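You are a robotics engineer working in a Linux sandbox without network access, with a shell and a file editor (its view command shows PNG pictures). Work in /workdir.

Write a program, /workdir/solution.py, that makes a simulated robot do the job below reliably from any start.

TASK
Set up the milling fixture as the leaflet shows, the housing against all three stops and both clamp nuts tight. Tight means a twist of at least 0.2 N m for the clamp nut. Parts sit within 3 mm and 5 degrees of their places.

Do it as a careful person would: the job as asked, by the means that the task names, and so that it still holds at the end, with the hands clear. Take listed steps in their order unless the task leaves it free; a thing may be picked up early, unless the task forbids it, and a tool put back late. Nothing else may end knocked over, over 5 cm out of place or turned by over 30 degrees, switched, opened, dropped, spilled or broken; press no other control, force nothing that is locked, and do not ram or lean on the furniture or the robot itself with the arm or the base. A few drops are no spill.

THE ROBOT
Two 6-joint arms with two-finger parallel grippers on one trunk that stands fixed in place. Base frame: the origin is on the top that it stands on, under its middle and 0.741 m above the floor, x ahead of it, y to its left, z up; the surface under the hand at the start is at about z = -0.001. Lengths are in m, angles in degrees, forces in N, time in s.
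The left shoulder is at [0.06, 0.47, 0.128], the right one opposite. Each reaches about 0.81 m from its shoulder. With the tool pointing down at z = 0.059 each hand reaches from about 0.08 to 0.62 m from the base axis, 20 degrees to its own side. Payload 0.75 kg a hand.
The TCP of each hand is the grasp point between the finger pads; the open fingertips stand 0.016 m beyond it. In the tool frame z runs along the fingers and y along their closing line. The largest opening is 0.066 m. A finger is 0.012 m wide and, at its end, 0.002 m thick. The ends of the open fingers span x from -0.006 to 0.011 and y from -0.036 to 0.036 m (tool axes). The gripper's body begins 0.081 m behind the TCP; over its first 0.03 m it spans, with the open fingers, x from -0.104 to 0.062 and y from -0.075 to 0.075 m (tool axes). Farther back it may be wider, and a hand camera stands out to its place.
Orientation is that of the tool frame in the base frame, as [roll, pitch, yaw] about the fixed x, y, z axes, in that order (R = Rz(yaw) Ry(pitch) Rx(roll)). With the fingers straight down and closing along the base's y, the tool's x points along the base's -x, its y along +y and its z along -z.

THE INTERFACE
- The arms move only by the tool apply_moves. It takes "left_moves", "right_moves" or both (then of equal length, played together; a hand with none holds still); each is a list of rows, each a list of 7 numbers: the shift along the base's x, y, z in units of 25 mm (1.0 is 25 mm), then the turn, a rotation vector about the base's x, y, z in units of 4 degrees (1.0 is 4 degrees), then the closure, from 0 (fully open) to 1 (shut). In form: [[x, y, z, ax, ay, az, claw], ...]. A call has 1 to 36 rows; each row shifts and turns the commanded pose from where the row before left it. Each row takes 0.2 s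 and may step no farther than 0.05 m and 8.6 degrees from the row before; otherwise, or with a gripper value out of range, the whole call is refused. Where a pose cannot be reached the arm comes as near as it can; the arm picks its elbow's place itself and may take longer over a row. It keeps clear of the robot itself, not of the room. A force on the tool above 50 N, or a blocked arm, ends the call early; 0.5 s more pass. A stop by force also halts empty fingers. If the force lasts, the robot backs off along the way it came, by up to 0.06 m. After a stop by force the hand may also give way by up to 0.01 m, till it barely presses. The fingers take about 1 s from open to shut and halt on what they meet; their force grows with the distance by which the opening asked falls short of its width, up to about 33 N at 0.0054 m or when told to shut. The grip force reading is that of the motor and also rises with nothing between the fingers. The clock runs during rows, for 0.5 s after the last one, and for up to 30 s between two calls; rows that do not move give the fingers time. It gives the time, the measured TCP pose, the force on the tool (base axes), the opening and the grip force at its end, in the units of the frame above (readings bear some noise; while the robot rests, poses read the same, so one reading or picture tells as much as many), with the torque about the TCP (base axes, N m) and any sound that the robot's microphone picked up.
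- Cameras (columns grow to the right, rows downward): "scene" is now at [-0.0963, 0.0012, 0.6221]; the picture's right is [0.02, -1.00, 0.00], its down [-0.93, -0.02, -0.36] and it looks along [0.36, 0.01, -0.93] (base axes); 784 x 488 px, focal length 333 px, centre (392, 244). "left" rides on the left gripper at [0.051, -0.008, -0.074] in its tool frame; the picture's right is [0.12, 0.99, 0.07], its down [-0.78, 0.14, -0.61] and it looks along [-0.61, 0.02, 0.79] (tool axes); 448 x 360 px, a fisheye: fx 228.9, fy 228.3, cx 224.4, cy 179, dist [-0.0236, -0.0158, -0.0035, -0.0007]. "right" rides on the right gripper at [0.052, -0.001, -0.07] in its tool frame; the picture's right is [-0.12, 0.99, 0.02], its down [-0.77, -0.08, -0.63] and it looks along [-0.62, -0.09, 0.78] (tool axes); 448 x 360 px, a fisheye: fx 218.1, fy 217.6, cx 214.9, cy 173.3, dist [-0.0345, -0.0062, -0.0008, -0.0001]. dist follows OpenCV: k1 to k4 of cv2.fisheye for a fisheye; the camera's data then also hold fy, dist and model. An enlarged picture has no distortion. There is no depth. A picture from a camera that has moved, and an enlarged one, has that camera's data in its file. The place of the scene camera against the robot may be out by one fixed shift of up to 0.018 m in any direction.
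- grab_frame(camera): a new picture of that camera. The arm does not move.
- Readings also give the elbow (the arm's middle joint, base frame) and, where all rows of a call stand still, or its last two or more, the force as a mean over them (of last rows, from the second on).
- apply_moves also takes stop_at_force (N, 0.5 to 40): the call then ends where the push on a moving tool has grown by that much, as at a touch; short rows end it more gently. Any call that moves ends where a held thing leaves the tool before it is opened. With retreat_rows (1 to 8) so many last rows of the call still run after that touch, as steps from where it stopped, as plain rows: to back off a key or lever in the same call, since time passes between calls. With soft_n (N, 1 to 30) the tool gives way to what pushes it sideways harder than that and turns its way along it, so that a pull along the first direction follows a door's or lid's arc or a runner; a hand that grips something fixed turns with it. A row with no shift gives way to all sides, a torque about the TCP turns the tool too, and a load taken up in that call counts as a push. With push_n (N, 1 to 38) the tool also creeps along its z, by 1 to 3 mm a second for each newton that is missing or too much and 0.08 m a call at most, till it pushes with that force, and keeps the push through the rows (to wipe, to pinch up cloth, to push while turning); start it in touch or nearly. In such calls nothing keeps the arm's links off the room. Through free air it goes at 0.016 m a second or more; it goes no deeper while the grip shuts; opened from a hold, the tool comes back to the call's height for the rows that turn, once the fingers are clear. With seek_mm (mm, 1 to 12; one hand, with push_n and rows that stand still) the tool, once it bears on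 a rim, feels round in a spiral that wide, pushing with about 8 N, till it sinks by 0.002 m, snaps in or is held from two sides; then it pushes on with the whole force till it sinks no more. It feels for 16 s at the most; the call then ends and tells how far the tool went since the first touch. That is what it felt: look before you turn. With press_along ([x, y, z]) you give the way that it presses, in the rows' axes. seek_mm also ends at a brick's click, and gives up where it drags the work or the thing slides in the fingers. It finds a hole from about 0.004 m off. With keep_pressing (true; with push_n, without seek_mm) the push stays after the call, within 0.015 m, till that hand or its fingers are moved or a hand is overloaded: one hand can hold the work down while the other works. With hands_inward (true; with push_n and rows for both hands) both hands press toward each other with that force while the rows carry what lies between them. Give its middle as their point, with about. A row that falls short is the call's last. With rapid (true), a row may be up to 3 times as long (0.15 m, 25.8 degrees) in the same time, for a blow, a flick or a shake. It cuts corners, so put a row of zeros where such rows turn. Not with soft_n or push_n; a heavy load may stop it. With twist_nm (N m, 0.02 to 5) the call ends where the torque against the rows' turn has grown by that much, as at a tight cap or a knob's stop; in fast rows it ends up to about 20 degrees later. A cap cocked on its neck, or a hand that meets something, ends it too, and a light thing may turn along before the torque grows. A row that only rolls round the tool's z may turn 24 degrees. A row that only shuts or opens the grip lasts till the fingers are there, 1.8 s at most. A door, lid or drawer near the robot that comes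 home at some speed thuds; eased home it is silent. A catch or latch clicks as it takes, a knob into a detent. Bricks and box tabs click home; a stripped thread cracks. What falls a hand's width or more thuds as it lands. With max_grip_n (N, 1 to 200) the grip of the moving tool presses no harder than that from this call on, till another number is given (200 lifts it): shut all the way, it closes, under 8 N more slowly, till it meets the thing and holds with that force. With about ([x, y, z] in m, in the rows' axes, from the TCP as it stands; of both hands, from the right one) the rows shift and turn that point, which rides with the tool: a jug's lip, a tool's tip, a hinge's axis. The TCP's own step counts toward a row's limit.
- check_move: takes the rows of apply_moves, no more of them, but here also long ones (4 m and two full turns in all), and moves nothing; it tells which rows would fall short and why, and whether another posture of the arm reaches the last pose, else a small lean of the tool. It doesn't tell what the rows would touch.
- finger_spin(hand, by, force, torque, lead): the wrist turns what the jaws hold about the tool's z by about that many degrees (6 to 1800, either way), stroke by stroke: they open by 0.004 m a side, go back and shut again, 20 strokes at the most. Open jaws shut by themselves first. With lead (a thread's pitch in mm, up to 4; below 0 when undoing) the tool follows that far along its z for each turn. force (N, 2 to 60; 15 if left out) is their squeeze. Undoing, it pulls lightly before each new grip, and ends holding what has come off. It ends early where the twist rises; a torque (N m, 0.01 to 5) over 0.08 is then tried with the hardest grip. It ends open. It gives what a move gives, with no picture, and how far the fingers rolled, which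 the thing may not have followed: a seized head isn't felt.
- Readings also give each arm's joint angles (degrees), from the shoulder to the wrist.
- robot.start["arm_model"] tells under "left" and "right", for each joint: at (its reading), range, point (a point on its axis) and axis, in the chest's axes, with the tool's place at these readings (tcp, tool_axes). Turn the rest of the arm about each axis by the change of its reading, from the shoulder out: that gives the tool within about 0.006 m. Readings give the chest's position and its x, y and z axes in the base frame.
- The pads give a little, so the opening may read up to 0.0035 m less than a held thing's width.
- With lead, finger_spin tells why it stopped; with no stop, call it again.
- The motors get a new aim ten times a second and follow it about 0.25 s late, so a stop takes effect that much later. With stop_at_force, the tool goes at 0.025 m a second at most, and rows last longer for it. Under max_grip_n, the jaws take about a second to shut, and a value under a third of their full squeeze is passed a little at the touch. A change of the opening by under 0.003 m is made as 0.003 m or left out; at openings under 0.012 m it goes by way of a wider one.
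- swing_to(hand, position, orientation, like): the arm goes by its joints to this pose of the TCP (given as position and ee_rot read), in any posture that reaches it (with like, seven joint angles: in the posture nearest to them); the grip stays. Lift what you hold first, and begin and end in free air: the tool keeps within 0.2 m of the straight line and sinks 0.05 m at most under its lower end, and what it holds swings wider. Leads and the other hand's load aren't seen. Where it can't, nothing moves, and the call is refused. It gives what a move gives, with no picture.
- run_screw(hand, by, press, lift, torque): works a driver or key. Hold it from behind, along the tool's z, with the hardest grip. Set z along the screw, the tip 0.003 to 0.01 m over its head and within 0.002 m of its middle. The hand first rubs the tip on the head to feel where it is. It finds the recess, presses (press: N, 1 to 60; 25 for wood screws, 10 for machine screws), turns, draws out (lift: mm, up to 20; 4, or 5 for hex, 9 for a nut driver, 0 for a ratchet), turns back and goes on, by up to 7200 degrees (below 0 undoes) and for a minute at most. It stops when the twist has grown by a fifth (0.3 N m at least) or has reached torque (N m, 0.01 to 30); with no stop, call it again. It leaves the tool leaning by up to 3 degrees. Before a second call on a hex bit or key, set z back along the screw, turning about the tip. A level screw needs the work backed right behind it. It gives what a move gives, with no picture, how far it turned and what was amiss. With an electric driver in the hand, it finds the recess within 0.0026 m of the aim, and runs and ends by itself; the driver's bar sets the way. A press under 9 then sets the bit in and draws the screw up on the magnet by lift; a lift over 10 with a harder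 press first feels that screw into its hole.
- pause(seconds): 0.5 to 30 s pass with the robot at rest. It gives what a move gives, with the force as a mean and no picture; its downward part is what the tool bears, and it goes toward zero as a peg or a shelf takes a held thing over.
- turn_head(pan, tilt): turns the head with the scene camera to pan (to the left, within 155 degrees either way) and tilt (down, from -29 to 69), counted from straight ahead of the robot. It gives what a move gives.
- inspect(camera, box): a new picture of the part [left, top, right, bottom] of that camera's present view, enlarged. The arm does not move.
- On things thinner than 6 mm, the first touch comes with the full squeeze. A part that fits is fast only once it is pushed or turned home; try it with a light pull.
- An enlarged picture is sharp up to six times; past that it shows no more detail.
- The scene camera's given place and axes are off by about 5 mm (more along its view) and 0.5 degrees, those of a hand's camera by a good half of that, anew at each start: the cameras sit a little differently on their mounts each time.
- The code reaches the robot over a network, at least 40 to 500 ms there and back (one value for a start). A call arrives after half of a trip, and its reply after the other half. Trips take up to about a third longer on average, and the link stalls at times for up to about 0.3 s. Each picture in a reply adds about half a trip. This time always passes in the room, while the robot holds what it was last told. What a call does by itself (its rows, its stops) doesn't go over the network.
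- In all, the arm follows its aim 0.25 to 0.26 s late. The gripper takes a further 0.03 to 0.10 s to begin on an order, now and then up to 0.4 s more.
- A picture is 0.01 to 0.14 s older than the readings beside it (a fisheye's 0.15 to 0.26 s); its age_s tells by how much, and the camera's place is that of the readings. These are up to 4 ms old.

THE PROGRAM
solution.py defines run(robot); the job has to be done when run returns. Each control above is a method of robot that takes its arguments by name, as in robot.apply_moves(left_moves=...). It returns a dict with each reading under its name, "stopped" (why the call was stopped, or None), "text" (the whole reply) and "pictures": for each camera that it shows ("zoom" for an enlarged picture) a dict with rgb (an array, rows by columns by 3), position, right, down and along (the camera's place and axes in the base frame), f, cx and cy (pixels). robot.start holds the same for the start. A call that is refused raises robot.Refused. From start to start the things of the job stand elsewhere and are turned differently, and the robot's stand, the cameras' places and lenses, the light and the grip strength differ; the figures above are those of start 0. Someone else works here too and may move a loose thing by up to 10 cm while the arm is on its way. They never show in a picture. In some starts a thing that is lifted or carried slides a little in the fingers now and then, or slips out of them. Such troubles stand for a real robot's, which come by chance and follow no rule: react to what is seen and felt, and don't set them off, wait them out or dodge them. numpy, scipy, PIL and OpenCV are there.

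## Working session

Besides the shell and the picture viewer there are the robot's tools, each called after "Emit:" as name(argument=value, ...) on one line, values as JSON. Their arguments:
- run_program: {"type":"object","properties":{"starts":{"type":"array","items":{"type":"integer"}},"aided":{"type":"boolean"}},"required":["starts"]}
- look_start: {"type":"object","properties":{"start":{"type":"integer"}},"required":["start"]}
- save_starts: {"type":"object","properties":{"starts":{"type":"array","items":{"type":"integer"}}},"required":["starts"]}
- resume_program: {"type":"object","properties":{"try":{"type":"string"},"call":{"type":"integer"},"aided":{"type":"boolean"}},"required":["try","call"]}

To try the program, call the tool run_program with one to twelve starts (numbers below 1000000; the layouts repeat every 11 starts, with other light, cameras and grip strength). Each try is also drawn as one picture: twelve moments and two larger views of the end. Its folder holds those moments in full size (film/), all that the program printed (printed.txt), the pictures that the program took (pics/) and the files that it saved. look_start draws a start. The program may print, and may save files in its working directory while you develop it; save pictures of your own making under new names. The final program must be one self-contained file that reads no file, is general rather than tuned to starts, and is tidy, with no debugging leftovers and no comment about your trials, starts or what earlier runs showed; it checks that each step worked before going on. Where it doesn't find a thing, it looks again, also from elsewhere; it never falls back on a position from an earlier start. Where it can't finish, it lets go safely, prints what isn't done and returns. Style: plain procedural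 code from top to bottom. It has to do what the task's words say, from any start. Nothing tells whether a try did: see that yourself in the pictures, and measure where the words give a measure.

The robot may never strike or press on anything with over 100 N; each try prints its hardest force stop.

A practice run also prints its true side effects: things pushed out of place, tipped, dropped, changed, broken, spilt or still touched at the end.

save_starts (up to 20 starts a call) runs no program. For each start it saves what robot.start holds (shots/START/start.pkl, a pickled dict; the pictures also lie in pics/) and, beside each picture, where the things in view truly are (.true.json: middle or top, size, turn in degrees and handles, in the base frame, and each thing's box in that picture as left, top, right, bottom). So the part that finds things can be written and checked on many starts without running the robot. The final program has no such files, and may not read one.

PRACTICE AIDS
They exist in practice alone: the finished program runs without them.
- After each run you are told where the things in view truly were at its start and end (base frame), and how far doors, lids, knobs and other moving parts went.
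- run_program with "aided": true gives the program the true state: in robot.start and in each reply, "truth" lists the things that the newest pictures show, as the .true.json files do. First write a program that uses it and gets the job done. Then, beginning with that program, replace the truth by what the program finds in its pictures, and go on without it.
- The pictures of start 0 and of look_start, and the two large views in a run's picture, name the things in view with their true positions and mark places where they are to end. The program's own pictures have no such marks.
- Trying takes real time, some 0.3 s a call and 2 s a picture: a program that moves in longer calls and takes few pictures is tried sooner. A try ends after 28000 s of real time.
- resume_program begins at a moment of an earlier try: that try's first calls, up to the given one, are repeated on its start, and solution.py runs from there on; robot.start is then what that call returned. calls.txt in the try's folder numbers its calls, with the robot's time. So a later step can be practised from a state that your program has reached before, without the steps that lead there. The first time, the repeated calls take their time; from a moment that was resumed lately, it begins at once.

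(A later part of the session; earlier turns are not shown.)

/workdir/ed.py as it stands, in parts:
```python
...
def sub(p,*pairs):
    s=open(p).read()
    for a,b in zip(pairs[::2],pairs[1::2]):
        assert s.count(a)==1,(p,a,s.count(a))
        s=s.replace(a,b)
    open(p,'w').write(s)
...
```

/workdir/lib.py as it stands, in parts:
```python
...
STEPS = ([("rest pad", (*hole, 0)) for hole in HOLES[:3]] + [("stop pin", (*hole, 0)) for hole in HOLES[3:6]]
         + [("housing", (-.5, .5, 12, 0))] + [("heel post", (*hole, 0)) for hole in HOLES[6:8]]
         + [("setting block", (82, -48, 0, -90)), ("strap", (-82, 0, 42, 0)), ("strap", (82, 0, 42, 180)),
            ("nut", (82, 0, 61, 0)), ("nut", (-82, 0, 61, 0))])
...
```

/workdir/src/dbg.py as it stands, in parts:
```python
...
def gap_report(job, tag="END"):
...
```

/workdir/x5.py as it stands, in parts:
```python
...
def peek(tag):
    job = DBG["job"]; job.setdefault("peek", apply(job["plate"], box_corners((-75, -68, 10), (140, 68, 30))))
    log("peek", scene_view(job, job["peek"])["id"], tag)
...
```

```bash
cd /workdir && cat src/h_survey.py src/dbg.py x5.py ev.sh; cat build.py ed.py
```

```text
# ---------------------------------------------------------------- finding the parts

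def tints(view, points):
    if "tints" not in view:
        view["tints"] = cv2.blur(view["tone"], (5, 5)) @ np.float32([[1 / 3, 1, 0], [1 / 3, -1, 1], [1 / 3, 0, -1]])
    column, row = np.clip(project(view, points) + .5, 0, np.array(view["rgb"].shape[1::-1]) - 1).astype(int).T
    return view["tints"][row, column]


def plate_grey(job, view):
    spots = np.array(list(itertools.product(range(-120, 121, 20), (-58, -30, 8, 58), [0])))
    return np.median(tints(view, apply(job["plate"], spots * job["scale"])), axis=0)


def ground(low, high, cell):
    return np.mgrid[low[0]:high[0]:cell, low[1]:high[1]:cell, 0:1].reshape(3, -1).T


def table_views(job):
    """Enlarged pictures of the table from the head, each with the places that it is to be searched at."""
    views = []
    for x, y in itertools.product((-140, 150), (-620, -207, 207)):
        view = scene_view(job, box_corners((x - 30, y - 30, 0), (x + 320, y + 445, 50)))
        views.append(dict(view, places=ground((x, y), (x + 290, y + 415), 2.5), grey=job["grey"]))
    return views


def search(job, views, kind, rests, around, cell=2.5, most=8):
    """Where a shape may be, in one of the poses that it can rest in. Gives pairs of score and pose, the best first."""
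    form, scale = SHAPES[kind], job["scale"]
    rough = []
    for view in views:
        lift = UP * apply(scaled(rests[0], scale), form["middle"])[2]
        free = view["places"][~hidden(view["places"] + lift, view["pose"][:3, 3], around)]
        for rest in rests:
            places = free
            for spot, colour in form["spots"]:
                seen = tints(view, places + apply(scaled(rest, scale), spot)) - view["grey"]
                places = places[(np.abs(seen - COLOURS[colour][0]) < COLOURS[colour][1]).all(1)]
            patches = places[:, :2] // (60 * cell) @ [100, 1]
            for near in (places[patches == patch] for patch in np.unique(patches)):
                frame = shifted(rest, near.mean(0))
                scores = sweep(view, form, scaled(frame, scale), floor_under(frame), near - near.mean(0), cell)
                rough += [(scores[i], shifted(rest, near[i]), view) for i in np.argsort(-scores)[:40] if scores[i] > .15]
    tried, found = [], []
    for _, T, view in sorted(rough, key=lambda entry: -entry[0]):
        if len(tried) < most and all(norm((T - U)[:3, 3]) > .3 * form["size"] or (T * U)[:3, :3].sum() < 2 for U in tried):
            tried.append(T)
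            freedom = on_a_top(T, 2 * cell, 5 * shows_turn(form, T))
            found.append(refine([(view, floor_under(T) + around)], form, T, scale, freedom, 1.5 * cell)[::-1])
    return sorted(found, key=lambda entry: -entry[0])


def resting_poses(job, kind, pitch, height):
    T = pose(UP * (job["table"] + height * job["scale"]), rot_y(pitch))
    return [pose(rotation=rot_z(yaw)) @ T for yaw in np.arange(0, 360, 7.5 if shows_turn(SHAPES[kind], T) else 360)]


def on_top(job, places):
    """Places on the table, raised where a rack, the plate or the housing stands."""
    places = places.copy()
    housings = [placed(job, "housing", thing["pose"]) for thing in job["things"] if thing["kind"] == "housing"]
    for solids, frame in [*job["racks"], placed(job, "plate", job["plate"]), *housings]:
        top = apply(frame, solids[0]["corners"])[:, 2].max()
        places[distances(places * [1, 1, 0] + UP * (top - 1), solids[:1], frame) < 0, 2] = top - job["table"]
    return places


def seen_at(job, views, kind, T, around=()):
    """How well a part shows close to a pose, and its pose there."""
    view = min(views, key=lambda view: norm(view["places"] - T[:3, 3], axis=1).min())
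    freedom = on_a_top(T, 2, 2 * shows_turn(SHAPES[kind], T))
    return refine([(view, [*floor_under(T), *around])], SHAPES[kind], T, job["scale"], freedom, 2.5)[::-1]


def survey(job, views, step=(None, None)):
    """Add the lacking parts to the known things. Once a step is in hand they may also have fallen, or be in its seat."""
    around = [body for body in bodies(job, racks=False) if body[0] is not MAST]
    found, new = [], []
    for kind in lacking(job):
        form = SHAPES[kind]
        finds = search(job, views, kind, resting_poses(job, kind, 0, form["pegged"] * RACK_HEIGHT), around)
        if step[0]:
            raised = [dict(view, places=on_top(job, view["places"])) for view in views]
            for pitch in form["tumbles"] + [0] * (not form["pegged"]):
                rests = resting_poses(job, kind, pitch, resting_height(kind, pitch))
                finds += [(score - .03, T) for score, T in search(job, raised, kind, rests, around)]
        if step[0] == kind:
            finds.append(seen_at(job, views, kind, seat_pose(job, step[1]), around))
        for score, T in finds:
            doubts = sum(norm((T - U)[:3, 3]) < 8 and T[:3, 2] @ U[:3, 2] > .9 for U in job["doubted"])
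            found.append((score - .1 * doubts, kind, T))
    for score, kind, T in sorted(found, key=lambda entry: -entry[0]):
        free = all(distances([middle_of(job, kind, T)], *placed(job, thing["kind"], thing["pose"])) > 3 for thing in job["things"])
        if free and score > .2: trace("survey", kind, score, T[:3, 3], heading(T[:, 1]) - 90, "z", T[:3, 2], kind in lacking(job))  #DBG
        if score > .3 and kind in lacking(job) and free:
            new.append({"kind": kind, "pose": T, "seat": None, "done": False, "meant for": step[1]})
            job["things"].append(new[-1])
    note_racks(job, new)


def find_plate(job):
    """Find the plate again from the head, with whatever is on it by now."""
    def fit(T):
        parts = [placed(job, thing["kind"], T @ inv(here) @ thing["pose"]) for thing in job["things"] if thing["seat"]]
        return refine([(view, parts)], SHAPES["plate"], T, job["scale"], on_a_top(T, 4, 1), 5)

    here = job["plate"]
    view = scene_view(job, here[:3, 3] + box_corners((-190, -270, 0), (190, 270, 0)))
    fits = [fit(here)]
    log("plate from the head", fits[0][1], (fits[0][0] - here)[:3, 3])  #DBG
    if fits[0][1] < .5:
        view.update(places=ground(here[:2, 3] - 130, here[:2, 3] + 130, 3), grey=job["grey"])
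        rests = [pose(UP * here[2, 3], rot_z(turn) @ here[:3, :3]) for turn in range(-50, 51, 2)]
        fits += [fit(T) for _, T in search(job, [view], "plate", rests, [], 3, 3)]
        log("PLATE searched", [(f[1], (f[0] - here)[:3, 3]) for f in fits])  #DBG
    plate, score = max(fits, key=lambda entry: entry[1])
    if score > .35:
        set_plate(job, plate)


def hand_table_views(job):
    """Pictures of the table from the hands, for what the head can't see."""
    views = []
    for y, x in itertools.product((-450, -225, 0, 225, 450), (70, 290)):
        arm, aim = job["arms"][y < 0], np.array([x, y, job["table"]])
        make_way(job, arm)
        goals = [pointing_down(aim + rot_z(yaw) @ [-130, 0, 200], yaw) for yaw in range(0, 360, 30)]
        room = [min(leeway(arm, T), clearance(job, T, WIDEST) - 8, norm((T[:3, 3] - arm["shoulder"])[:2]) - 200) for T in goals]
        if max(room) > 0 and travel(job, arm, goals[np.argmax(room)]):
            view = hand_view(arm, aim + box_corners((-140, -140, 0), (140, 140, 30)))
            views.append(dict(view, places=ground(aim - 115, aim + 115, 2.5), grey=arm["grey"]))
    return views


def find_leaflet(job):
    view = scene_view(job, np.array([(260, -420, 0), (260, 420, 0), (560, -380, 200), (560, 380, 200)]))
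    view.update(places=ground((240, -260), (560, 300), 8), grey=job["grey"])
    rests = [pose(UP * job["table"], rot_z(yaw) * size / job["scale"])
             for yaw in range(-118, -61, 4) for size in np.arange(.91, 1.1, .03)]
    for score, T in search(job, [view], "leaflet", rests, [], 8, 1):
        log("leaflet", score, T[:3, 3], heading(T[:, 0]))  #DBG
        job["things"] = [{"kind": "leaflet", "pose": T, "seat": None, "done": True}]


def find_wall(job):
    """A wall stands a little beyond the table's right edge. Gives its frame, with y into the room."""
    view = scene_view(job, box_corners((150, -850, 0), (480, -430, 0)))
    x, y = np.mgrid[190:430:8, -800:-490:3]
    warmth = tints(view, np.c_[x.ravel(), y.ravel(), np.full(x.size, job["table"])])[:, 1:].sum(1).reshape(x.shape)
    edge = y[0, ndimage.gaussian_filter1d(warmth, 3, order=1, mode="nearest").argmax(1)]
    slope, offset = theilslopes(edge, x[:, 0])[:2]
    log("wall", offset, slope, np.median(np.abs(edge - offset - slope * x[:, 0])))  #DBG
    return pose((0, min(offset - 45, -590), 0), rot_z(np.arctan(slope) / DEG))


def note_racks(job, things):
    """The racks lie under the rows of pegged parts."""
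    feet = [thing["pose"][:3, 3] for thing in things if SHAPES[thing["kind"]]["pegged"] and upright(thing["pose"])]
    for a, b in itertools.combinations(feet, 2):
        length = norm(b - a) / job["scale"]
        if length < 74:
            frame = scaled(pose(a, rot_z(heading(b - a))), job["scale"])
            job["racks"].append(([cuboid(-34, length + 34, -24, 24, -RACK_HEIGHT, 0, 99)], frame))
import pickle, time, os
np.set_printoptions(precision=2, suppress=True, linewidth=220)
DBG = {"n": 0, "t": 0.0, "t0": time.time(), "truth": None, "job": None}
def _fmt(a): return " ".join("%.2f" % x if isinstance(x, (float, np.floating)) else str(x) for x in a)
def log(*a):
    with open("log.txt", "a") as f: f.write("[%d %.0fs] %s\n" % (DBG["n"], DBG["t"], _fmt(a)))
def trace(*a): log("   .", *a)
def keep_view(view, arm):
    view["id"] = DBG["n"]
    os.makedirs("views", exist_ok=True)
    d = {k: v for k, v in view.items() if k not in ("rgb", "tone")}
    d["png"] = cv2.imencode(".png", view["rgb"])[1]
    if arm: d.update(joints=arm["joints"], side=arm["side"], mount=arm["mount"], errors=arm["errors"], held=arm.get("held"))
    job = DBG["job"]
    if job: d["job"] = {k: v for k, v in job.items() if k not in ("robot", "arms", "lens", "sights")}
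    pickle.dump(d, open("views/%03d.pkl" % DBG["n"], "wb"))
class Spy:
    def __init__(s, r): s.r = r; s.start = r.start; s.Refused = r.Refused; DBG["truth"] = r.start.get("truth")
    def __reduce__(s): return (int, ())
    def __getattr__(s, k):
        def f(**kw):
            out = getattr(s.r, k)(**kw)
            DBG["n"] += 1; DBG["t"] = out.get("t", DBG["t"])
            if out.get("truth"): DBG["truth"] = out["truth"]
            if k != "inspect":
                with open("calls.pkl", "ab") as fh: pickle.dump((DBG["n"], k, kw, {a: b for a, b in out.items() if a != "pictures"}), fh)
            return out
        return f
def truth(name): return [t for t in DBG["truth"] or [] if t["name"] == name]
def checkpoint(job):
    d = {k: v for k, v in job.items() if k != "robot"}
    pickle.dump(d, open("ck%d.pkl" % DBG["n"], "wb")); log("checkpoint", DBG["n"])
def restore(job):
    robot = job["robot"]; DBG["job"] = job
    if "arm_model" in robot.start and robot.start.get("t", 0) == 0: return False
    run, n = open("/workdir/resume.txt").read().split()
    job.update(pickle.load(open("/workdir/runs/%s/ck%s.pkl" % (run, n), "rb"))); DBG["n"] = int(n)
    for a in job["arms"]: a["robot"] = robot; a.setdefault("grey", job["grey"])
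    for t in job["things"]: t.setdefault("meant for", None)
    return True
TRUE_NAMES = {"housing": "bearing housing", "strap": "strap clamp", "nut": "clamp nut"}
def versus(job, kind, T):
    p = apply(T, SHAPES[kind]["middle"] * job["scale"]); c = truth(TRUE_NAMES.get(kind, kind))
    if not c: return ""
    t = min(c, key=lambda t: norm(np.array(t["centre"]) * 1000 - p))
    return "TRUE%s tilt %s/%.1f" % ((np.array(t["centre"]) * 1000 - p).round(1), t["tilt"], angle_between(T[:3, 2], UP))
def near_truth(T):
    return [(t["centre"], t.get("yaw"), t["tilt"]) for t in truth("clamp nut") + truth("strap clamp") if norm(np.array(t["centre"][:2]) * 1000 - T[:2, 3]) < 25]
def final_report(job):
    view = scene_view(job, apply(job["plate"], box_corners((-150, -80, 0), (150, 80, 60))))
    seated = [t for t in job["things"] if t["seat"]]
    plate, score = refine([(view, [placed(job, t["kind"], t["pose"]) for t in seated])], SHAPES["plate"], job["plate"], job["scale"], on_a_top(job["plate"], 4, 1), 4)
    set_plate(job, plate); out = []
    for t in seated:
        if t["kind"] in ("housing", "strap"):
            T, sc = refine([(view, [b for b in bodies(job, t) if b[0] is not MAST])], SHAPES[t["kind"]], t["pose"], job["scale"], on_a_top(t["pose"], 2, 2), 2.5)
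            out.append("%s %.2f %s" % (t["kind"], sc, to_vector(inv(seat_pose(job, t["seat"])) @ T)[[0, 1, 5]].round(1)))
    log("END real", time.time() - DBG["t0"], "open", len(open_steps(job)), *out)
DROPS = {}
def drop_hook(job, arm, where):
    start = int(os.getcwd().split("start")[-1].split("_")[0]); i = STEPS.index(open_steps(job)[0])
    if DROPS.get(start, {}).get(i, (None,))[0] == where and i not in job.setdefault("dropped", []):
        job["dropped"].append(i); step, tilt = DROPS[start][i][1:]
        T = shifted(tool_pose(arm), UP * step[2])
        move(arm, [T, shifted(T, [step[0], step[1], 0]) @ pose(PADS, rot_y(tilt)) @ pose(-PADS)], 20); set_opening(arm, 66); move(arm, [shifted(tool_pose(arm), UP * 40)]); set_opening(arm, 0)
        log("DROP HOOK", arm["held"]["kind"])
def gap_report(job, tag="END"):
    s = job["scale"]; H = [t for t in job["things"] if t["kind"] == "housing" and t["seat"]]
    if not H: return
    arm = job["arms"][1]; out = []; make_way(job, arm)
    eye = apply(job["plate"], np.array([-53, 31, 0]) * s) + UP * 200
    goals = [pointing_down([0, 0, 0], heading(job["plate"][:, 0]) + yaw) for yaw in (-30, 0, -60, 30, 60)]
    goals = [shifted(T, eye - (T @ camera_seat(arm))[:3, 3]) for T in goals]
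    goal = min(goals, key=lambda T: leeway(arm, T) < 0 or clearance(job, T, 66) < 5)
    arm["claw"] = 0.0
    travel(job, arm, goal); settle(arm, goal, (2, 5))
    view = hand_view(arm, apply(job["plate"], box_corners((-95, -58, 0), (60, 58, 42)) * s))
    parts = [b for b in bodies(job) if b[0] is not SHAPES["plate"]["solids"]] + [own_fingers(arm)]
    plate, p = refine([(view, parts)], SHAPES["plate"], job["plate"], s, on_a_top(job["plate"], 2, .5, .5), 3); set_plate(job, plate)
    view = hand_view(arm, apply(job["plate"], box_corners((-72, -33, 20), (54, 50, 42)) * s))
    B, b = refine([(view, bodies(job, H[0]) + [own_fingers(arm)])], SHAPES["housing"], H[0]["pose"], s, on_a_top(H[0]["pose"], 2, 1), 2)
    for hole in HOLES[3:6]:
        P = [t for t in job["things"] if t["seat"] and norm(np.array(t["seat"][:3]) - hole) < 1][0]
        A, a = refine([(view, bodies(job, P) + [own_fingers(arm)])], SHAPES["stop pin"], P["pose"], s, on_a_top(P["pose"], 2, 0), 2)
        c = (inv(B) @ A)[:3, 3]
        out.append("%.2f(%.1f)%s" % (max(c[1] - 28 * s, -c[0] - 50 * s) - 9.5 * s, a, ((inv(plate) @ A)[:2, 3] - hole[:2] * s).round(1)))
    log(tag, "gaps", view["id"], *out, "H", to_vector(inv(plate) @ B)[[0, 1, 5]].round(1), b, p)
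    if tag == "END": park(job, arm)
_advance = advance
def advance(job, thing, seat):
    ok = _advance(job, thing, seat)
    if ok and thing["done"] and thing["kind"] in ("housing", "strap", "nut"): gap_report(job, "after " + thing["kind"])
    return ok
def peek(tag):
    job = DBG["job"]; job.setdefault("peek", apply(job["plate"], box_corners((-75, -68, 10), (140, 68, 30))))
    log("peek", scene_view(job, job["peek"])["id"], tag)
_grip_anew = grip_anew
def grip_anew(job, carry, height):
    peek("stroke %.1f" % height); return _grip_anew(job, carry, height)
_move = move
def move(arm, goals, *a, **k):
    ok = _move(arm, goals, *a, **k)
    if "twist_nm" in k and arm["reply"][arm["side"] + "_torque"][2] > .17: peek("bite %.2f" % arm["reply"][arm["side"] + "_torque"][2])
    return ok
# usage: ev.sh RUN [width]
for d in runs/$1_start*; do echo "== $d"; grep -h "TROUBLE\|MISSED\|STOP\|SWUNG\|HEARD\|PLATE\|not settled\|END\|Error\|LOST\|TWIN\|NO PLAN\|HAND VIEWS\|DROP HOOK" $d/log.txt | sed 's/; the commanded pose is now the measured one//; s/ (\(left\|right\) hand)//; s/stopped in //' | tr -s ' ' | cut -c1-${2:-130}; done
import sys,glob,re
final='--final' in sys.argv
extra=[a for a in sys.argv[1:] if not a.startswith('--')]
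files=sorted(f for f in glob.glob('/workdir/src/?_*.py'))
text='\n\n'.join(open(f).read() for f in files)
if final: text=''.join(l for l in text.splitlines(True) if not l.rstrip().endswith('#DBG'))
else: text+='\n\n'+open('/workdir/src/dbg.py').read()
open('/workdir/lib.py','w').write(text) if not final else None
for e in extra: text+='\n\n'+open(e).read()
compile(text,'solution.py','exec')
open('/workdir/solution.py','w').write(text)
import re
def sub(p,*pairs):
    s=open(p).read()
    for a,b in zip(pairs[::2],pairs[1::2]):
        assert s.count(a)==1,(p,a,s.count(a))
        s=s.replace(a,b)
    open(p,'w').write(s)
def redef(p,name,new):
    s=open(p).read();a=s.index('def %s('%name);m=re.search(r'\n\n\n(?=\S)',s[a:]);b=a+m.start()+1 if m else len(s)
    s=s[:a]+(new.strip('\n')+'\n'+s[b:] if new else s[b+2:])
    open(p,'w').write(s.rstrip('\n')+'\n')
```

```bash
cd /workdir && ls runs | tail -8; grep -h "checkpoint\|gaps\|plan " runs/026_*/log.txt | cut -c1-150; head -3 runs/026_*/calls.txt; tail -2 runs/026_*/calls.txt; cat t28.py
```

```text
024_start19
024_start20
024_start21
024_start22
024_start23
024_start24
025_start22
026_start21
[307 0s] checkpoint 307
[309 0s] plan housing [ 169.31 -245.37   -6.57] -> [-0.5  0.5 12.   0. ] ('right', 0, 0, 180) cost 0.01 [ 63.   7. 128.   2.  44. -15.] [ 75.  43.  65
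[349 420s] after housing gaps 349 0.36(0.5)[ 0.5 -0.1] -0.32(0.6)[ 0.5 -0.5] -0.10(0.7)[-0.3 -0.8] H [-1.   0.2  0.2] 0.62 0.73
[349 420s] checkpoint 349
[351 420s] plan heel post [ 346.4  -209.69   14.73] -> [-118.    0.    0.    0.] ('right', 0, -24, 0) cost 2.84 [ 45.  13. 115. -11.  28.  26.] [ 76. 
[386 462s] checkpoint 386
[388 462s] plan heel post [ 351.01 -262.71   14.73] -> [118.   0.   0.   0.] ('right', 0, 0, 0) cost 0.01 [ 34.  20. 102.   2.  56.   5.] [ 68.  23.  
[419 500s] checkpoint 419
[421 500s] plan setting block [ 357.07 -336.27   14.73] -> [ 82 -48   0 -90] ('right', 0, 12, 0) cost 8.28 [ 20.  24. 102.   6.  64.  16.] [ 84.  26. 
[448 538s] checkpoint 448
[450 538s] plan strap [  16.76 -242.55   -6.57] -> [-82   0  42   0] ('right', 0, 12, 180) cost 4.61 [105.  -0. 140.  -9.  30.  37.] [ 77.  51.  48.  
[489 589s] after strap gaps 489 -0.72(0.5)[ 0.5 -0.2] -0.22(0.6)[ 0.4 -0.4] -0.09(0.7)[-0.3 -0.6] H [-0.7  0.7 -0.6] 0.58 0.75
[489 589s] checkpoint 489
[491 589s] plan strap [ 247.77 -404.15   -6.57] -> [ 82   0  42 180] ('right', 0, 0, 0) cost 3.97 [ 17.  -1. 139.   2.  41. 107.] [ 71.  27.  87.   2.
[527 638s] after strap gaps 527 -0.92(0.5)[ 0.6 -0.3] -0.27(0.6)[ 0.4 -0.4] -0.07(0.7)[-0.3 -0.6] H [-0.6  0.8 -0.6] 0.55 0.77
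[527 638s] checkpoint 527
[530 646s] plan housing [182.73   7.54  29.68] -> [-0.5  0.5 12.   0. ] ('left', 0, 0, 0) cost 0.00 [-75.  41.  69.  -1.  69.   9.] [-75.  41.  69.  -
[542 671s] after housing gaps 542 -0.86(0.5)[ 0.5 -0.4] -0.44(0.6)[ 0.3 -0.8] -0.11(0.7)[-0.4 -0.8] H [-0.7  0.6 -0.6] 0.56 0.78
[542 671s] checkpoint 542
[545 679s] plan strap [172.15  92.66  61.35] -> [-82   0  42   0] ('left', 0, 0, 0) cost 0.00 [-73.  24.  91.  -1.  63.  11.] [-73.  24.  91.  -1.  63
[557 702s] after strap gaps 557 0.07(0.5)[ 1.1 -0.8] -0.43(0.6)[ 0.8 -1. ] -0.12(0.7)[ 0.2 -1. ] H [-0.6 -0.2  0.3] 0.61 0.78
[557 702s] checkpoint 557
[559 702s] plan strap [192.76 -81.19  61.53] -> [ 82   0  42 180] ('right', 0, 0, 0) cost 0.01 [ 71.  27.  87.   2.  65. -25.] [ 71.  27.  87.   2.  6
[569 720s] after strap gaps 569 0.08(0.6)[ 0.5 -0.3] -0.46(0.6)[ 0.2 -0.4] -0.17(0.7)[-0.3 -0.5] H [-1.1  0.4  0.3] 0.62 0.78
[569 720s] checkpoint 569
[599 733s] plan nut [-46.17 178.12  -6.57] -> [  1.67 130.03 -22.     0.  ] ('left', 0, 0, 0) cost 10.01 [-110.   18.  115.   -0.   45.   -4.] [-60.  
[629 775s] checkpoint 629
[654 784s] plan nut [321.57  19.33  -6.44] -> [82  0 61  0] ('right', 0, 0, 0) cost 3.67 [61. 59. 45.  2. 75. 70.] [ 71.  25.  85.   2.  68. -55.]
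[818 1071s] after nut gaps 818 0.26(0.5)[ 0.6 -0.2] -0.29(0.6)[ 0.4 -0.4] 0.00(0.7)[-0.3 -0.6] H [-1.   0.3  0.3] 0.64 0.78
[818 1071s] checkpoint 818
[841 1079s] plan nut [ 65.23 270.66  -6.57] -> [-82   0  61   0] ('left', 0, 0, 0) cost 3.22 [-88.  -0. 138.  -1.  41.   2.] [-73.  22.  90.  -1.  67.
[1004 1368s] after nut gaps 1004 1.16(0.6)[ 0.8 -0.3] 0.06(0.6)[ 0.7 -0.4] 1.20(0.8)[-0.1 -0.6] H [ 0.3 -0.4  0.8] 0.50 0.80
[1010 1384s] END gaps 1010 1.09(0.6)[ 0.6 -0.3] 0.13(0.6)[ 0.6 -0.4] 1.16(0.7)[-0.3 -0.6] H [ 0.1 -0.4  0.7] 0.50 0.80
1 3.3 s apply_moves
2 3.5 s inspect
3 5.9 s apply_moves
1010 1384.5 s inspect
1011 1391.8 s apply_moves
from dev import *
from lib import *
import re,sys
run=sys.argv[1];first=None;ims=[]
def track(v,ref,J,xy,z,r):
    s=J['scale'];u,w=np.meshgrid(np.arange(-r[0],r[0],.25)+xy[0],np.arange(-r[1],r[1],.25)+xy[1])
    px=project(ref,apply(J['plate'],np.dstack([u,w,0*u+z])*s))
    a,b=(sample(x['tone'][...,0].copy(),px) for x in (ref,v))
    c=cv2.matchTemplate(b,a[14:-14,14:-14],cv2.TM_CCOEFF_NORMED);m=c.max()
    c=cv2.resize(c,None,fx=5,fy=5,interpolation=cv2.INTER_CUBIC);i,j=np.unravel_index(c.argmax(),c.shape)
    return (np.array([j,i])-72)/20,m
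for l in open(run+'/log.txt'):
    m=re.search(r'peek (\d+) (.*)',l)
    if not m: continue
    v=lv(run,int(m.group(1)))
    if m.group(2).startswith('stroke -0.'): ref=v;J=v['job'];print('--')
    T=[track(v,ref,J,*a) for a in (((22,0),42,(18,22)),((82,48),0,(12,12)),((82,-48),28,(26,18)),((115,0),54,(18,18)))]
    print(m.group(1),'%-12s'%m.group(2),*['%s %.2f'%(t.round(1),c) for t,c in T]);ims.append(bgr(v,.6))
mont(ims[-6:],'v/a.png',3)
```

```bash
cd /workdir && cat src/d_cam.py src/e_match.py src/g_calib.py
```

```text
# ---------------------------------------------------------------- pictures

def project(view, points):
    """Pixels of base-frame points in a view."""
    X = apply(inv(view["pose"]), points)
    return X[..., :2] / np.maximum(X[..., 2:], 1e-3) * view["f"] + [view["cx"] - .5, view["cy"] - .5]


def rays(view, pixels):
    xy = (np.asarray(pixels, float) - [view["cx"] - .5, view["cy"] - .5]) / view["f"]
    return np.concatenate([xy, np.ones_like(xy[..., :1])], -1) @ view["pose"][:3, :3].T


def sample(image, pixels):
    pixels = np.clip(pixels, -9, 9999).astype(np.float32)
    return cv2.remap(image, pixels[..., 0], pixels[..., 1], cv2.INTER_LINEAR, borderMode=cv2.BORDER_REPLICATE)


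def in_picture(view, pixels, margin=2):
    return ((pixels >= margin) & (pixels <= np.array(view["rgb"].shape[1::-1]) - 1 - margin)).all(-1)


def enlarge(robot, camera, lens, points):
    """An enlarged picture that holds the given points of the camera's own frame."""
    radius = norm(points[:, :2], axis=1, keepdims=True) + 1e-9
    angle = np.minimum(np.arctan2(radius, points[:, 2:]), 1.4)
    if "dist" in lens:
        spread = angle * (1 + sum(k * angle ** (2 * i + 2) for i, k in enumerate(lens["dist"])))
    else:
        spread = np.tan(angle)
    pixels = points[:, :2] / radius * spread * lens["f"] + [lens["cx"], lens["cy"]]
    size = np.array(lens["rgb"].shape[1::-1])
    low = np.clip(pixels.min(0), 0, size - 24)
    high = np.clip(pixels.max(0) + 1, low + 24, size)
    view = dict(robot.inspect(camera=camera, box=[int(v) for v in (*low, *high)])["pictures"]["zoom"])
    view["tone"] = np.log(view["rgb"].astype(np.float32) + 20)
    return view


def hand_view(arm, points):
    camera = tool_pose(arm) @ camera_seat(arm)
    view = enlarge(arm["robot"], arm["side"], arm["lens"], apply(inv(camera), points))
    arm["joints"] = inverse(arm, given_camera(view) @ inv(arm["mount"]))
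    view["pose"] = tool_pose(arm) @ camera_seat(arm)
    view.update(tool=tool_pose(arm), width=arm["width"], read=read_pose(arm["reply"], arm["side"]))  #DBG
    keep_view(view, arm)  #DBG
    return view


def scene_view(job, points):
    view = enlarge(job["robot"], "scene", job["lens"], apply(inv(job["camera"]), points))
    view["pose"] = job["camera"]
    keep_view(view, None)  #DBG
    return view


def box_corners(low, high):
    return np.array(list(itertools.product(*zip(low, high))), float)


# ---------------------------------------------------------------- the plate's holes as a measuring mark

def dark_spots(view, plate, reach):
    """Hole-sized dark spots in the plane of the plate's top, in the plate's frame."""
    u, v = np.meshgrid(np.arange(-reach[0], reach[0]), np.arange(-reach[1], reach[1]))
    pixels = project(view, apply(plate, np.dstack([u, v, 0 * u])))
    flat = cv2.GaussianBlur(sample(view["tone"].mean(2), pixels), (0, 0), .8)
    around = np.sort([np.roll(flat, np.round(rot_z(a)[:2, 0] * 9).astype(int), (0, 1)) for a in range(0, 360, 30)], 0)
    score = cv2.GaussianBlur(around[:3].mean(0) - cv2.GaussianBlur(flat, (0, 0), 2), (0, 0), 1.2)
    peaks = (score == ndimage.maximum_filter(score, 9)) & (score > .08) & in_picture(view, pixels)
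    return (u[peaks] + 1j * v[peaks])[np.argsort(-score[peaks])[:40]]


def match_holes(view, plate, reach, turn):
    """Pair dark spots with the hole pattern, turned by no more than the given angle. Gives holes and pixels."""
    spots, holes = dark_spots(view, plate, reach), HOLES[:, 0] + 1j * HOLES[:, 1]
    first, second = np.nonzero(~np.eye(len(spots), dtype=bool))
    best = 0, np.zeros((0, 3)), np.zeros((0, 2))
    for a, b in itertools.combinations(holes, 2):
        factor = (spots[first] - spots[second]) / (a - b)
        fits = (np.abs(np.log(np.abs(factor))) < .2) & (np.abs(np.angle(factor)) <= turn * DEG)
        if abs(a - b) < 60 or not fits.any():
            continue
        gaps = np.abs((factor[fits, None] * (holes - a) + spots[first[fits], None])[:, :, None] - spots)
        votes = np.exp(-(gaps.min(2) / 4) ** 2).sum(1)
        if votes.max() > best[0]:
            gaps = gaps[votes.argmax()]
            seen = spots[gaps.argmin(1)[gaps.min(1) < 6]]
            pixels = project(view, apply(plate, np.c_[seen.real, seen.imag, 0 * seen.real]))
            best = votes.max(), HOLES[gaps.min(1) < 6], pixels
    return best[1:]


def hole_rims(view, plate, window):
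    """Fit a circle to each open hole's rim. Gives the holes and the pixels of their middles."""
    grey = view["rgb"].astype(np.float32).mean(2)
    out = np.array([rot_z(a)[:, 0] for a in np.arange(32) * 11.25])
    radii = np.arange(HOLE_RADIUS - window, HOLE_RADIUS + window, .1)
    basis = np.c_[out[:, :2], np.ones(32)]
    holes, middles = [], []
    for hole in HOLES:
        pixels = project(view, apply(plate, hole + out[:, None] * radii[:, None]))
        if not in_picture(view, pixels).all():
            continue
        steepest = ndimage.gaussian_filter1d(sample(grey, pixels), 3, order=1, mode="nearest").argmax(1)
        weights = usable = (steepest > 0) * (steepest < len(radii) - 1) * 1.0
        for _ in range(5):
            circle = np.linalg.lstsq(basis * weights[:, None], radii[steepest] * weights, rcond=None)[0]
            off = basis @ circle - radii[steepest]
            weights = usable / (1 + (off / .3) ** 2)
        if (np.abs(off) < .6).sum() >= 23 and abs(circle[2] - HOLE_RADIUS) < .7:
            holes.append(hole)
            middles.append(hole + [circle[0], circle[1], 0])
    return np.reshape(holes, (-1, 3)), project(view, apply(plate, np.reshape(middles, (-1, 3))))


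def fit_points(view, guess, points, pixels, spread):
    """The pose near the guess that shows the points at the pixels, its covariance and the misfit in pixels."""
    def misfit(x):
        return np.r_[(project(view, apply(guess @ from_vector(x), points)) - pixels).ravel() / .2, x / spread]
    fit = least_squares(misfit, np.zeros(6), loss="soft_l1", f_scale=3)
    return guess @ from_vector(fit.x), inv(fit.jac.T @ fit.jac), np.median(np.abs(fit.fun[:-6])) * .2


def sight_plate(view, plate, scale, reach=(220, 150), turn=20):
    """The camera's pose in the frame of the nominal-size plate, with its covariance; None if it isn't seen."""
    view = dict(view, pose=resized(inv(plate) @ view["pose"], 1 / scale))
    loose = np.array([300, 300, 100, 8, 8, 200])
    holes, pixels = match_holes(view, pose(), reach, turn)
    if len(holes) < 6:
        return None
    sight = rays(view, pixels)
    flat = view["pose"][:2, 3] - sight[:, :2] * view["pose"][2, 3] / sight[:, 2:]
    factor, middle = np.polyfit(holes[:, :2] @ [1, 1j], flat @ [1, 1j], 1)
    found = pose([middle.real, middle.imag, 0], rot_z(np.angle(factor) / DEG))
    for window in (3, 2):
        found = fit_points(view, found, holes, pixels, loose)[0]
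        holes, pixels = hole_rims(view, found, window)
        if len(holes) < 6:
            return None
    found, covariance, misfit = fit_points(view, found, holes, pixels, loose)
    return (inv(found) @ view["pose"], covariance) if misfit < .3 else None


def resized(T, factor):
    return pose(T[:3, 3] * factor, T[:3, :3])
# ---------------------------------------------------------------- matching shapes to pictures

def hidden(points, eye, around):
    """Which points lie behind one of the bodies around, each a pair of solids and their frame."""
    covered = np.zeros(len(points), bool)
    for solids, frame in around:
        back = inv(frame)
        origin = apply(back, eye)
        sight = apply(back, points) - origin
        for body in solids:
            if not (norm(np.cross(unit(sight), body["middle"] - origin), axis=1) < body["radius"]).any():
                continue
            rate = sight @ body["normals"].T + 1e-9
            crossing = (body["offsets"] - .15 - body["normals"] @ origin) / rate
            enter, leave = np.where(rate < 0, crossing, 0).max(1), np.where(rate > 0, crossing, 1).min(1)
            covered |= np.maximum(enter, 0) < np.minimum(leave, 1)
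    return covered


def seen_edges(view, form, frame, others=()):
    """The rows of a shape's edge points that show in a view, and which of them are on its outline."""
    eye = view["pose"][:3, 3]
    edges = form["edges"]
    sight = unit(apply(inv(frame), eye) - edges[:, :3])
    first, second = (sight * edges[:, 6:9]).sum(1), (sight * edges[:, 9:]).sum(1)
    crease = ((edges[:, 6:9] * edges[:, 9:]).sum(1) < .95) & (np.minimum(first, second) > .1)
    outline = (first > 0) != (second > 0)
    edges, outline = edges[crease | outline], outline[crease | outline]
    free = ~hidden(apply(frame, edges[:, :3]), eye, [(form["solids"], frame), *others])
    return edges[free], outline[free]


def edge_pixels(view, edges, frame):
    """Pixels of edge points and the unit normals of the edges in the picture."""
    pixels = project(view, apply(frame, edges[:, :3]))
    along = unit(project(view, apply(frame, edges[:, :3] + .1 * edges[:, 3:6])) - pixels)
    return pixels, along[:, ::-1] * [1, -1]


def pixels_per_mm(view, point):
    return view["f"] / max(apply(inv(view["pose"]), point)[2], 1)


def gradients(view, blur):
    """Steps of brightness and hue across and down the picture."""
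    key = ("gradients", round(blur * 4))
    if key not in view:
        blur = key[1] / 4
        mixed = view["tone"] @ np.float32([[1 / 3, 1.4, 0], [1 / 3, -1.4, 1], [1 / 3, 0, -1]])
        smooth = cv2.GaussianBlur(mixed, (0, 0), blur) * np.float32(np.hypot(blur, 1) * 2.5 / 8)
        view[key] = cv2.Sobel(smooth, -1, 1, 0), cv2.Sobel(smooth, -1, 0, 1)
    return view[key]


def edge_strength(across, down, normal_x, normal_y):
    """The step across an edge of the given normal, and how surely that is such an edge, from 0 to 1."""
    step = ((across * normal_x + down * normal_y) ** 2).sum(-1)
    whole = (across ** 2 + down ** 2).sum(-1) + 1e-9
    return np.sqrt(step), step / (step + .12 ** 2) * (step / whole) ** 4


def nearest_edges(view, pixels, normals, window, blur):
    """For each edge point the offset to the likeliest edge along its normal, and that edge's strength."""
    offsets = np.linspace(-window, window, 2 * int(window / .5) + 3)
    spots = pixels[:, None] + normals[:, None] * offsets[:, None]
    step, strength = edge_strength(*(sample(g, spots) for g in gradients(view, blur)), *normals.T[:, :, None, None])
    left, middle, right = step[:, :-2], step[:, 1:-1], step[:, 2:]
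    strength = strength[:, 1:-1] * (middle > left) * (middle >= right)
    pick = np.arange(len(pixels)), (strength * middle ** .3 * np.exp(-(offsets[1:-1] / window) ** 2)).argmax(1)
    between = (left - right)[pick] / np.minimum(2 * (left - 2 * middle + right)[pick], -1e-6)
    return offsets[1:-1][pick[1]] + np.clip(between, -1, 1) * (offsets[1] - offsets[0]), strength[pick]


def refine(sights, form, guess, scale, freedom, window):
    """Fit a shape's edges to pairs of a view and the bodies that may hide it.

    The columns of freedom are the shifts and turns, in the shape's frame, that are to be expected.
    Gives the pose and the share of its edges that the pictures bear out.
    """
    x, score = np.zeros(freedom.shape[1]), 0.0
    for reach in (window, window, window * .6, window * .4, 0, 0):
        T = guess @ from_vector(freedom @ x)
        terms = []
        for view, others in sights:
            edges, outline = seen_edges(view, form, scaled(T, scale), others)
            pixels, normals = edge_pixels(view, edges, scaled(T, scale))
            inside = in_picture(view, pixels, 3)
            if inside.sum() < 12:
                continue
            edges, outline, pixels, normals = edges[inside], outline[inside], pixels[inside], normals[inside]
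            zoom = pixels_per_mm(view, apply(T, edges[:, :3].mean(0) * scale))
            fine = max(.9, .3 * zoom)
            span = max(reach * zoom, 2 * fine)
            offsets, strength = nearest_edges(view, pixels, normals, span, max(.7, .14 * zoom))
            slopes = [((project(view, apply(guess @ from_vector(freedom @ (x + dx)), edges[:, :3] * scale)) - pixels)
                       * normals).sum(1) / .01 for dx in np.eye(len(x)) * .01]
            terms.append(np.c_[np.transpose(slopes) / fine, offsets / fine, strength, np.where(outline, 1, .4),
                               np.full(len(pixels), .35 * span / fine)])
        if not terms:
            return T, 0.0
        terms = np.concatenate(terms)
        slopes, (offsets, strength, worth, limit) = terms[:, :-4], terms[:, -4:].T
        change = np.zeros(len(x))
        for _ in range(6):
            weights = strength * worth / (1 + ((slopes @ change - offsets) / limit) ** 2) ** 2 * .5
            change = np.linalg.solve((slopes.T * weights) @ slopes + np.eye(len(x)), (slopes.T * weights) @ offsets - x)
        x += change
        score = np.average(strength * np.exp(-(slopes @ change - offsets) ** 2 / 2), weights=worth)
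    return guess @ from_vector(freedom @ x), score


def edge_maps(view, shrink):
    """Widened edge strengths for eight directions in the picture made smaller."""
    key = ("maps", shrink)
    if key not in view:
        across, down = (cv2.resize(g, None, fx=1 / shrink, fy=1 / shrink, interpolation=cv2.INTER_LINEAR)
                        for g in gradients(view, .7 * shrink))
        maps = [edge_strength(across, down, *np.float32(rot_z(22.5 * i)[:2, 0]))[1] for i in range(8)]
        view[key] = np.array([np.pad(cv2.blur(cv2.dilate(m, np.ones((3, 3))), (3, 3)) - .7 * cv2.blur(m, (13, 13)), 1)
                              for m in maps])
    return view[key]


def sweep(view, form, frame, others, shifts, cell):
    """Rough scores of a shape at many shifts from its frame."""
    edges, outline = seen_edges(view, form, frame, others)
    edges = np.concatenate([edges[outline], edges[~outline][::2]])
    if len(edges) < 12:
        return np.zeros(len(shifts))
    edges = edges[np.linspace(0, len(edges) - 1, min(len(edges), 70)).astype(int)]
    normals = edge_pixels(view, edges, frame)[1]
    direction = np.round(np.arctan2(normals[:, 1], normals[:, 0]) * 8 / np.pi).astype(int) % 8
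    shrink = max(1, round(cell * pixels_per_mm(view, frame[:3, 3]) / 2))
    maps = edge_maps(view, shrink)
    pixels = (project(view, apply(frame, edges[:, :3]) + shifts[:, None]) + .5) / shrink + 1
    column, row = np.clip(pixels, 0, np.array(maps.shape[:0:-1]) - 1).astype(int).transpose(2, 0, 1)
    return maps[direction, row, column].mean(1)


def on_a_top(T, spread, turn, height=0.0, tilt=0.0):
    """The freedom of a thing that lies on something: it may slide and turn, and little else."""
    back = T[:3, :3].T
    return np.kron(np.eye(2), back) * [spread, spread, height, tilt, tilt, turn]
# ---------------------------------------------------------------- measuring the robot against the plate

# Views of the plate: wrist roll, tilt outward, tilt sideways, distance of the camera.
CALIBRATION_VIEWS = ((0, 35, 0, 300), (-70, 20, 18, 240), (-150, 5, 0, 200), (-75, 0, 0, 190), (0, -5, 0, 190),
                     (75, 0, 0, 190), (150, 5, 0, 200), (70, 20, -18, 240), (0, 5, 0, 290))


def adjust(job):
    """Fit the plate's pose and size and the errors of both arms and all cameras to what has been seen.

    Gives the misfit, which is about 1 or less when all agrees.
    """
    arms = job["arms"]
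    spread = np.r_[50, 50, 8, 20, .08, 11, 11, 12, .6, .6, .6, ERROR_SPREAD, ERROR_SPREAD]

    def unpack(x):
        y = x * spread
        plate = pose([*job["first plate"][:2, 3] + y[:2], PLATE_HEIGHT - 3 + y[2]],
                     rot_z(heading(job["first plate"][:, 0]) + y[3]))
        return plate, 1 + y[4], given_camera(job["lens"]) @ from_vector(y[5:11]), y[11:].reshape(2, -1)

    def misfit(x):
        plate, scale, camera, errors = unpack(x)
        terms = [x, job["sight"][1] @ to_vector(job["sight"][0] @ inv(resized(inv(plate) @ camera, 1 / scale)))]
        for arm, own in zip(arms, errors):
            seat = from_vector(own[18:]) @ arm["mount"]
            terms += [(apply(seat, tip) - FINGERTIPS) / .25 for tip in arm["fingertips seen"]]
            for q, seen, weight in arm["sights"]:
                expected = resized(inv(plate) @ true_pose(arm, q, own) @ seat, 1 / scale)
                terms.append(weight @ to_vector(seen @ inv(expected)))
        return np.concatenate(terms)

    fit = least_squares(misfit, job.get("fit", np.zeros(len(spread))), max_nfev=5, method="dogbox", x_scale=10)
    job["fit"] = fit.x
    job["plate"], job["scale"], job["camera"], errors = unpack(fit.x)
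    job["table"] = job["plate"][2, 3] - PLATE_HEIGHT * job["scale"]
    for arm, own in zip(arms, errors):
        arm["errors"] = own
    DBG["fit"] = fit  #DBG
    log("adjust rms", np.sqrt(np.mean(fit.fun[len(spread):] ** 2)), "max", np.abs(fit.fun[len(spread):]).max(), "plate", job["plate"][:3, 3], heading(job["plate"][:, 0]), "len", job["scale"] * 280, "table", job["table"])  #DBG
    return np.sqrt(np.mean(fit.fun[len(spread):] ** 2))


def sight_weight(covariance):
    return np.linalg.cholesky(inv(covariance + np.diag([.3, .3, .25, .06, .06, .05]) ** 2)).T


def look_at_plate(job, arm, roll, outward, sideways, distance):
    """Take the hand to one view of the plate and note where its camera truly is."""
    aim = apply(job["plate"], [-np.sign(arm["shoulder"][1]) * 25, 10, 0])
    turn = rot_z(heading(aim - arm["shoulder"])) @ rot_x(sideways) @ rot_y(180 - outward) @ rot_z(roll)
    gaze = turn @ rot_y(-45 if distance > 250 and outward < 20 else -12)[:, 2]
    goal = pose(aim - gaze * distance - turn @ arm["mount"][:3, 3], turn)
    goal[2, 3] = max(goal[2, 3], 130)
    for _ in range(12):
        if leeway(arm, goal) > 0 and clearance(job, goal, 66) > 15:
            break
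        goal = shifted(goal, unit(np.array([250, arm["shoulder"][1] / 2, 200]) - goal[:3, 3]) * 15)
    move(arm, [goal])
    play(arm, [arm["command"]])
    view = hand_view(arm, apply(job["plate"], (HOLES * [1.15, 1.4, 1]) * job["scale"]))
    seen = sight_plate(view, job["plate"], job["scale"])
    trace("calibration view", view["id"], goal[:3, 3], arm["joints"], seen is not None)  #DBG
    if seen:
        arm["sights"].append((arm["joints"], seen[0], sight_weight(seen[1])))
        arm["grey"] = plate_grey(job, view)


def look_at_fingers(arm):
    """Find the empty fingers in the hand's own picture, which tells how its camera sits."""
    view = dict(hand_view(arm, apply(tool_pose(arm), box_corners((-12, -48, -10), (14, 48, 18)))), pose=arm["mount"])
    form = shape(fingers(arm["width"], [FINGER_END]))
    form["edges"] = form["edges"][form["edges"][:, 2] > -10]
    edges, outline = seen_edges(view, form, pose())
    form["edges"] = edges[outline]
    shifts = np.array(list(itertools.product(np.arange(-13.5, 14, 1.5), repeat=3)))
    guess = pose(shifts[sweep(view, form, pose(), [], shifts, 1.5).argmax()])
    found, score = refine([(view, [])], form, guess, 1, np.eye(6)[:, :3] * 8, 2)
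    log("fingers", arm["side"], -found[:3, 3], score)  #DBG
    if score > .5:
        arm["fingertips seen"].append(apply(inv(arm["mount"]) @ found, FINGERTIPS))
```

```bash
cd /workdir && python3 - <<'E'
from ed import *
sub('src/dbg.py','''    run, n = open("/workdir/resume.txt").read().split()
''','''    me = os.getcwd().split("start")[-1].split("_")[0]
    run, n = [l.split() for l in open("/workdir/resume.txt") if l.split()[0].endswith("start" + me)][-1]
''')
E
cat > x7.py <<'E'
STEPS[-2:] = STEPS[-2:][::-1]
_finish = finish
def finish(job):
    _finish(job)
    for i in range(8):
        job["robot"].pause(seconds=30); peek("pause")
    gap_report(job, "LATE")
E
python3 build.py x5.py x7.py
for s in 14 15 16 17 18 19 21 22 23; do echo $s $(grep -h "END real" runs/024_start$s/log.txt | cut -c1-150); done; grep -B1 -h "plan housing" runs/024_start{22,19,15}/log.txt | cut -c1-60
```

```text
14 [937 1213s] END real 1596.23 open 0 strap 0.46 [-0.5 0.1 0.2] housing 0.68 [0.1 0.2 0.3] strap 0.49 [-0.1 -0.1 1.4]
15 [946 1377s] END real 1748.51 open 0 strap 0.40 [ 0.2 0.6 -0.4] strap 0.45 [ 0.7 0.5 -2. ] housing 0.72 [ 0.8 0.2 -0.4]
16 [1123 1449s] END real 1911.23 open 0 strap 0.48 [0.2 0.3 1.3] strap 0.51 [ 0.1 0.9 -0.2] housing 0.65 [-0.1 0.1 0.1]
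17 [927 1550s] END real 1958.47 open 0 strap 0.43 [ 0.2 -0.6 2.2] housing 0.69 [0.3 0.4 0.2] strap 0.44 [ 0.3 -0.4 -0.2]
18 [1075 1331s] END real 1807.21 open 0 strap 0.52 [ 0.1 -0.3 1.3] housing 0.65 [ 0.5 -0.4 0.7] strap 0.55 [ 0.2 0.1 -1.3]
19 [889 1119s] END real 1538.53 open 0 strap 0.42 [ 0.5 -0.1 -0.7] housing 0.72 [-0.3 0.2 0.4] strap 0.44 [0.2 0.1 1. ]
21 [934 1277s] END real 1759.65 open 0 strap 0.45 [-0. 0.2 -0.6] strap 0.44 [ 0.1 -0.9 1. ] housing 0.71 [ 0.6 0.3 -0.1]
22 [939 1236s] END real 1576.16 open 0 housing 0.72 [ 0.5 -0.2 0.6] strap 0.46 [0.5 0.2 1.3] strap 0.47 [-1.3 0.1 0.3]
23 [920 1098s] END real 1501.47 open 0 strap 0.52 [ 0.6 -0.4 1.9] strap 0.52 [-0.1 0.1 0.7] housing 0.67 [-0.2 -0.3 0.3]
[294 344s] checkpoint 294
[298 352s] plan housing [ 183.22 -215.43   -1.36] -> [-0.5  
--
[523 612s] checkpoint 523
[527 620s] plan housing [199.4    7.04  31.19] -> [-0.5  0.5
--
[293 322s] checkpoint 293
[297 329s] plan housing [ 176.08 -215.23   -7.82] -> [-0.5  
--
[494 549s] checkpoint 494
[496 549s] plan housing [198.46  18.01  28.27] -> [-0.5  0.5
--
[297 404s] checkpoint 297
[301 412s] plan housing [ 187.1  -242.48   -0.33] -> [-0.5  
--
[341 466s] checkpoint 341
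[343 466s] plan housing [203.63  24.41  31.38] -> [-0.5  0.5
--
[367 498s] checkpoint 367
[369 498s] plan housing [203.6   24.42  31.44] -> [-0.5  0.5
--
[572 777s] checkpoint 572
[574 777s] plan housing [203.43  24.48  31.07] -> [-0.5  0.5
```

```bash
cd /workdir && printf "026_start21 569\n024_start22 294\n" > resume.txt
```

```text
(no output)
```

Emit:
resume_program(try="026_start21", call=569)

```text
start 21: the program ran to its end; ended at 1647 s after 453 calls; force stops 0; side effects: none; picture: runs/027_start21/film.png
truly, at the start (base frame, m): fixture plate middle [0.186, 0.007, 0.038], turned -84.0 degrees; rest pad middle [0.199, 0.319, 0.014], turned 22.0 degrees; rest pad middle [0.204, 0.266, 0.014], turned -56.0 degrees; rest pad middle [0.208, 0.213, 0.014], turned -10.0 degrees; stop pin middle [0.303, 0.255, 0.021], turned -115.0 degrees; stop pin middle [0.308, 0.202, 0.021], turned -76.0 degrees; stop pin middle [0.313, 0.149, 0.021], turned -87.0 degrees; heel post middle [0.35, -0.209, 0.03], turned -38.0 degrees; heel post middle [0.354, -0.262, 0.03], turned -29.0 degrees; setting block middle [0.36, -0.337, 0.022], turned 95.0 degrees; bearing housing middle [0.264, -0.282, 0.009], turned -100.0 degrees; strap clamp middle [0.02, -0.241, -0.001], turned -103.0 degrees; strap clamp middle [0.251, -0.404, -0.001], turned -89.0 degrees; clamp nut middle [0.07, 0.271, 0.001], turned -93.0 degrees; clamp nut middle [-0.041, 0.179, 0.001], turned -99.0 degrees; leaflet middle [0.505, -0.001, 0.117], turned -86.0 degrees
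truly, at the end (base frame, m): fixture plate middle [0.186, 0.007, 0.038], turned -84.0 degrees; rest pad middle [0.163, 0.045, 0.016], turned -31.0 degrees; rest pad middle [0.201, 0.049, 0.016], turned -63.0 degrees; rest pad middle [0.191, -0.033, 0.016], turned 11.0 degrees; stop pin middle [0.157, 0.069, 0.023], turned -118.0 degrees; stop pin middle [0.223, 0.047, 0.023], turned -39.0 degrees; stop pin middle [0.23, -0.025, 0.023], turned -21.0 degrees; heel post middle [0.173, 0.132, 0.032], turned 29.0 degrees; heel post middle [0.199, -0.118, 0.032], turned 38.0 degrees; setting block middle [0.144, -0.085, 0.024], turned -84.0 degrees; bearing housing middle [0.187, 0.008, 0.045], turned -84.0 degrees; strap clamp middle [0.177, 0.094, 0.067], turned -84.0 degrees; strap clamp middle [0.196, -0.08, 0.067], turned 97.0 degrees; clamp nut middle [0.177, 0.094, 0.082], turned -67.0 degrees; clamp nut middle [0.195, -0.08, 0.082], turned -42.0 degrees; stop block middle [0.308, 0.204, 0.004], turned -85.0 degrees
```

Emit:
resume_program(try="024_start22", call=294)

```text
start 22: the program ran to its end; ended at 1613 s after 723 calls; force stops 0; side effects: none; picture: runs/028_start22/film.png
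truly, at the start (base frame, m): fixture plate middle [0.202, 0.007, 0.04], turned -85.0 degrees; rest pad middle [0.136, 0.337, 0.018], turned 147.0 degrees; rest pad middle [0.221, 0.249, 0.018], turned -45.0 degrees; rest pad middle [0.116, 0.243, 0.018], turned 106.0 degrees; stop pin middle [0.217, 0.344, 0.024], turned -6.0 degrees; stop pin middle [0.219, 0.297, 0.024], turned -167.0 degrees; stop pin middle [0.126, 0.29, 0.024], turned 90.0 degrees; heel post middle [0.309, -0.182, 0.032], turned 157.0 degrees; heel post middle [0.312, -0.23, 0.032], turned 26.0 degrees; setting block middle [0.316, -0.297, 0.025], turned 93.0 degrees; bearing housing middle [0.186, -0.215, 0.013], turned -73.0 degrees; strap clamp middle [0.059, -0.222, 0.005], turned -77.0 degrees; strap clamp middle [0.192, -0.346, 0.005], turned -121.0 degrees; clamp nut middle [0.035, 0.28, 0.006], turned -123.0 degrees; clamp nut middle [0.039, 0.124, 0.006], turned -87.0 degrees; leaflet middle [0.437, 0.117, 0.135], turned -96.0 degrees
truly, at the end (base frame, m): fixture plate middle [0.202, 0.007, 0.04], turned -85.0 degrees; rest pad middle [0.181, 0.041, 0.02], turned 122.0 degrees; rest pad middle [0.216, 0.044, 0.02], turned -25.0 degrees; rest pad middle [0.204, -0.03, 0.02], turned 141.0 degrees; stop pin middle [0.176, 0.063, 0.027], turned -19.0 degrees; stop pin middle [0.235, 0.042, 0.026], turned -135.0 degrees; stop pin middle [0.241, -0.023, 0.026], turned 126.0 degrees; heel post middle [0.192, 0.12, 0.034], turned -168.0 degrees; heel post middle [0.211, -0.106, 0.034], turned 76.0 degrees; setting block middle [0.162, -0.076, 0.027], turned -85.0 degrees; bearing housing middle [0.202, 0.008, 0.046], turned -85.0 degrees; strap clamp middle [0.195, 0.085, 0.066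], turned -84.0 degrees; strap clamp middle [0.208, -0.072, 0.066], turned 95.0 degrees; clamp nut middle [0.195, 0.085, 0.079], turned 162.0 degrees; clamp nut middle [0.208, -0.072, 0.079], turned -134.0 degrees; leaflet middle [0.437, 0.117, 0.135], turned -96.0 degrees
```

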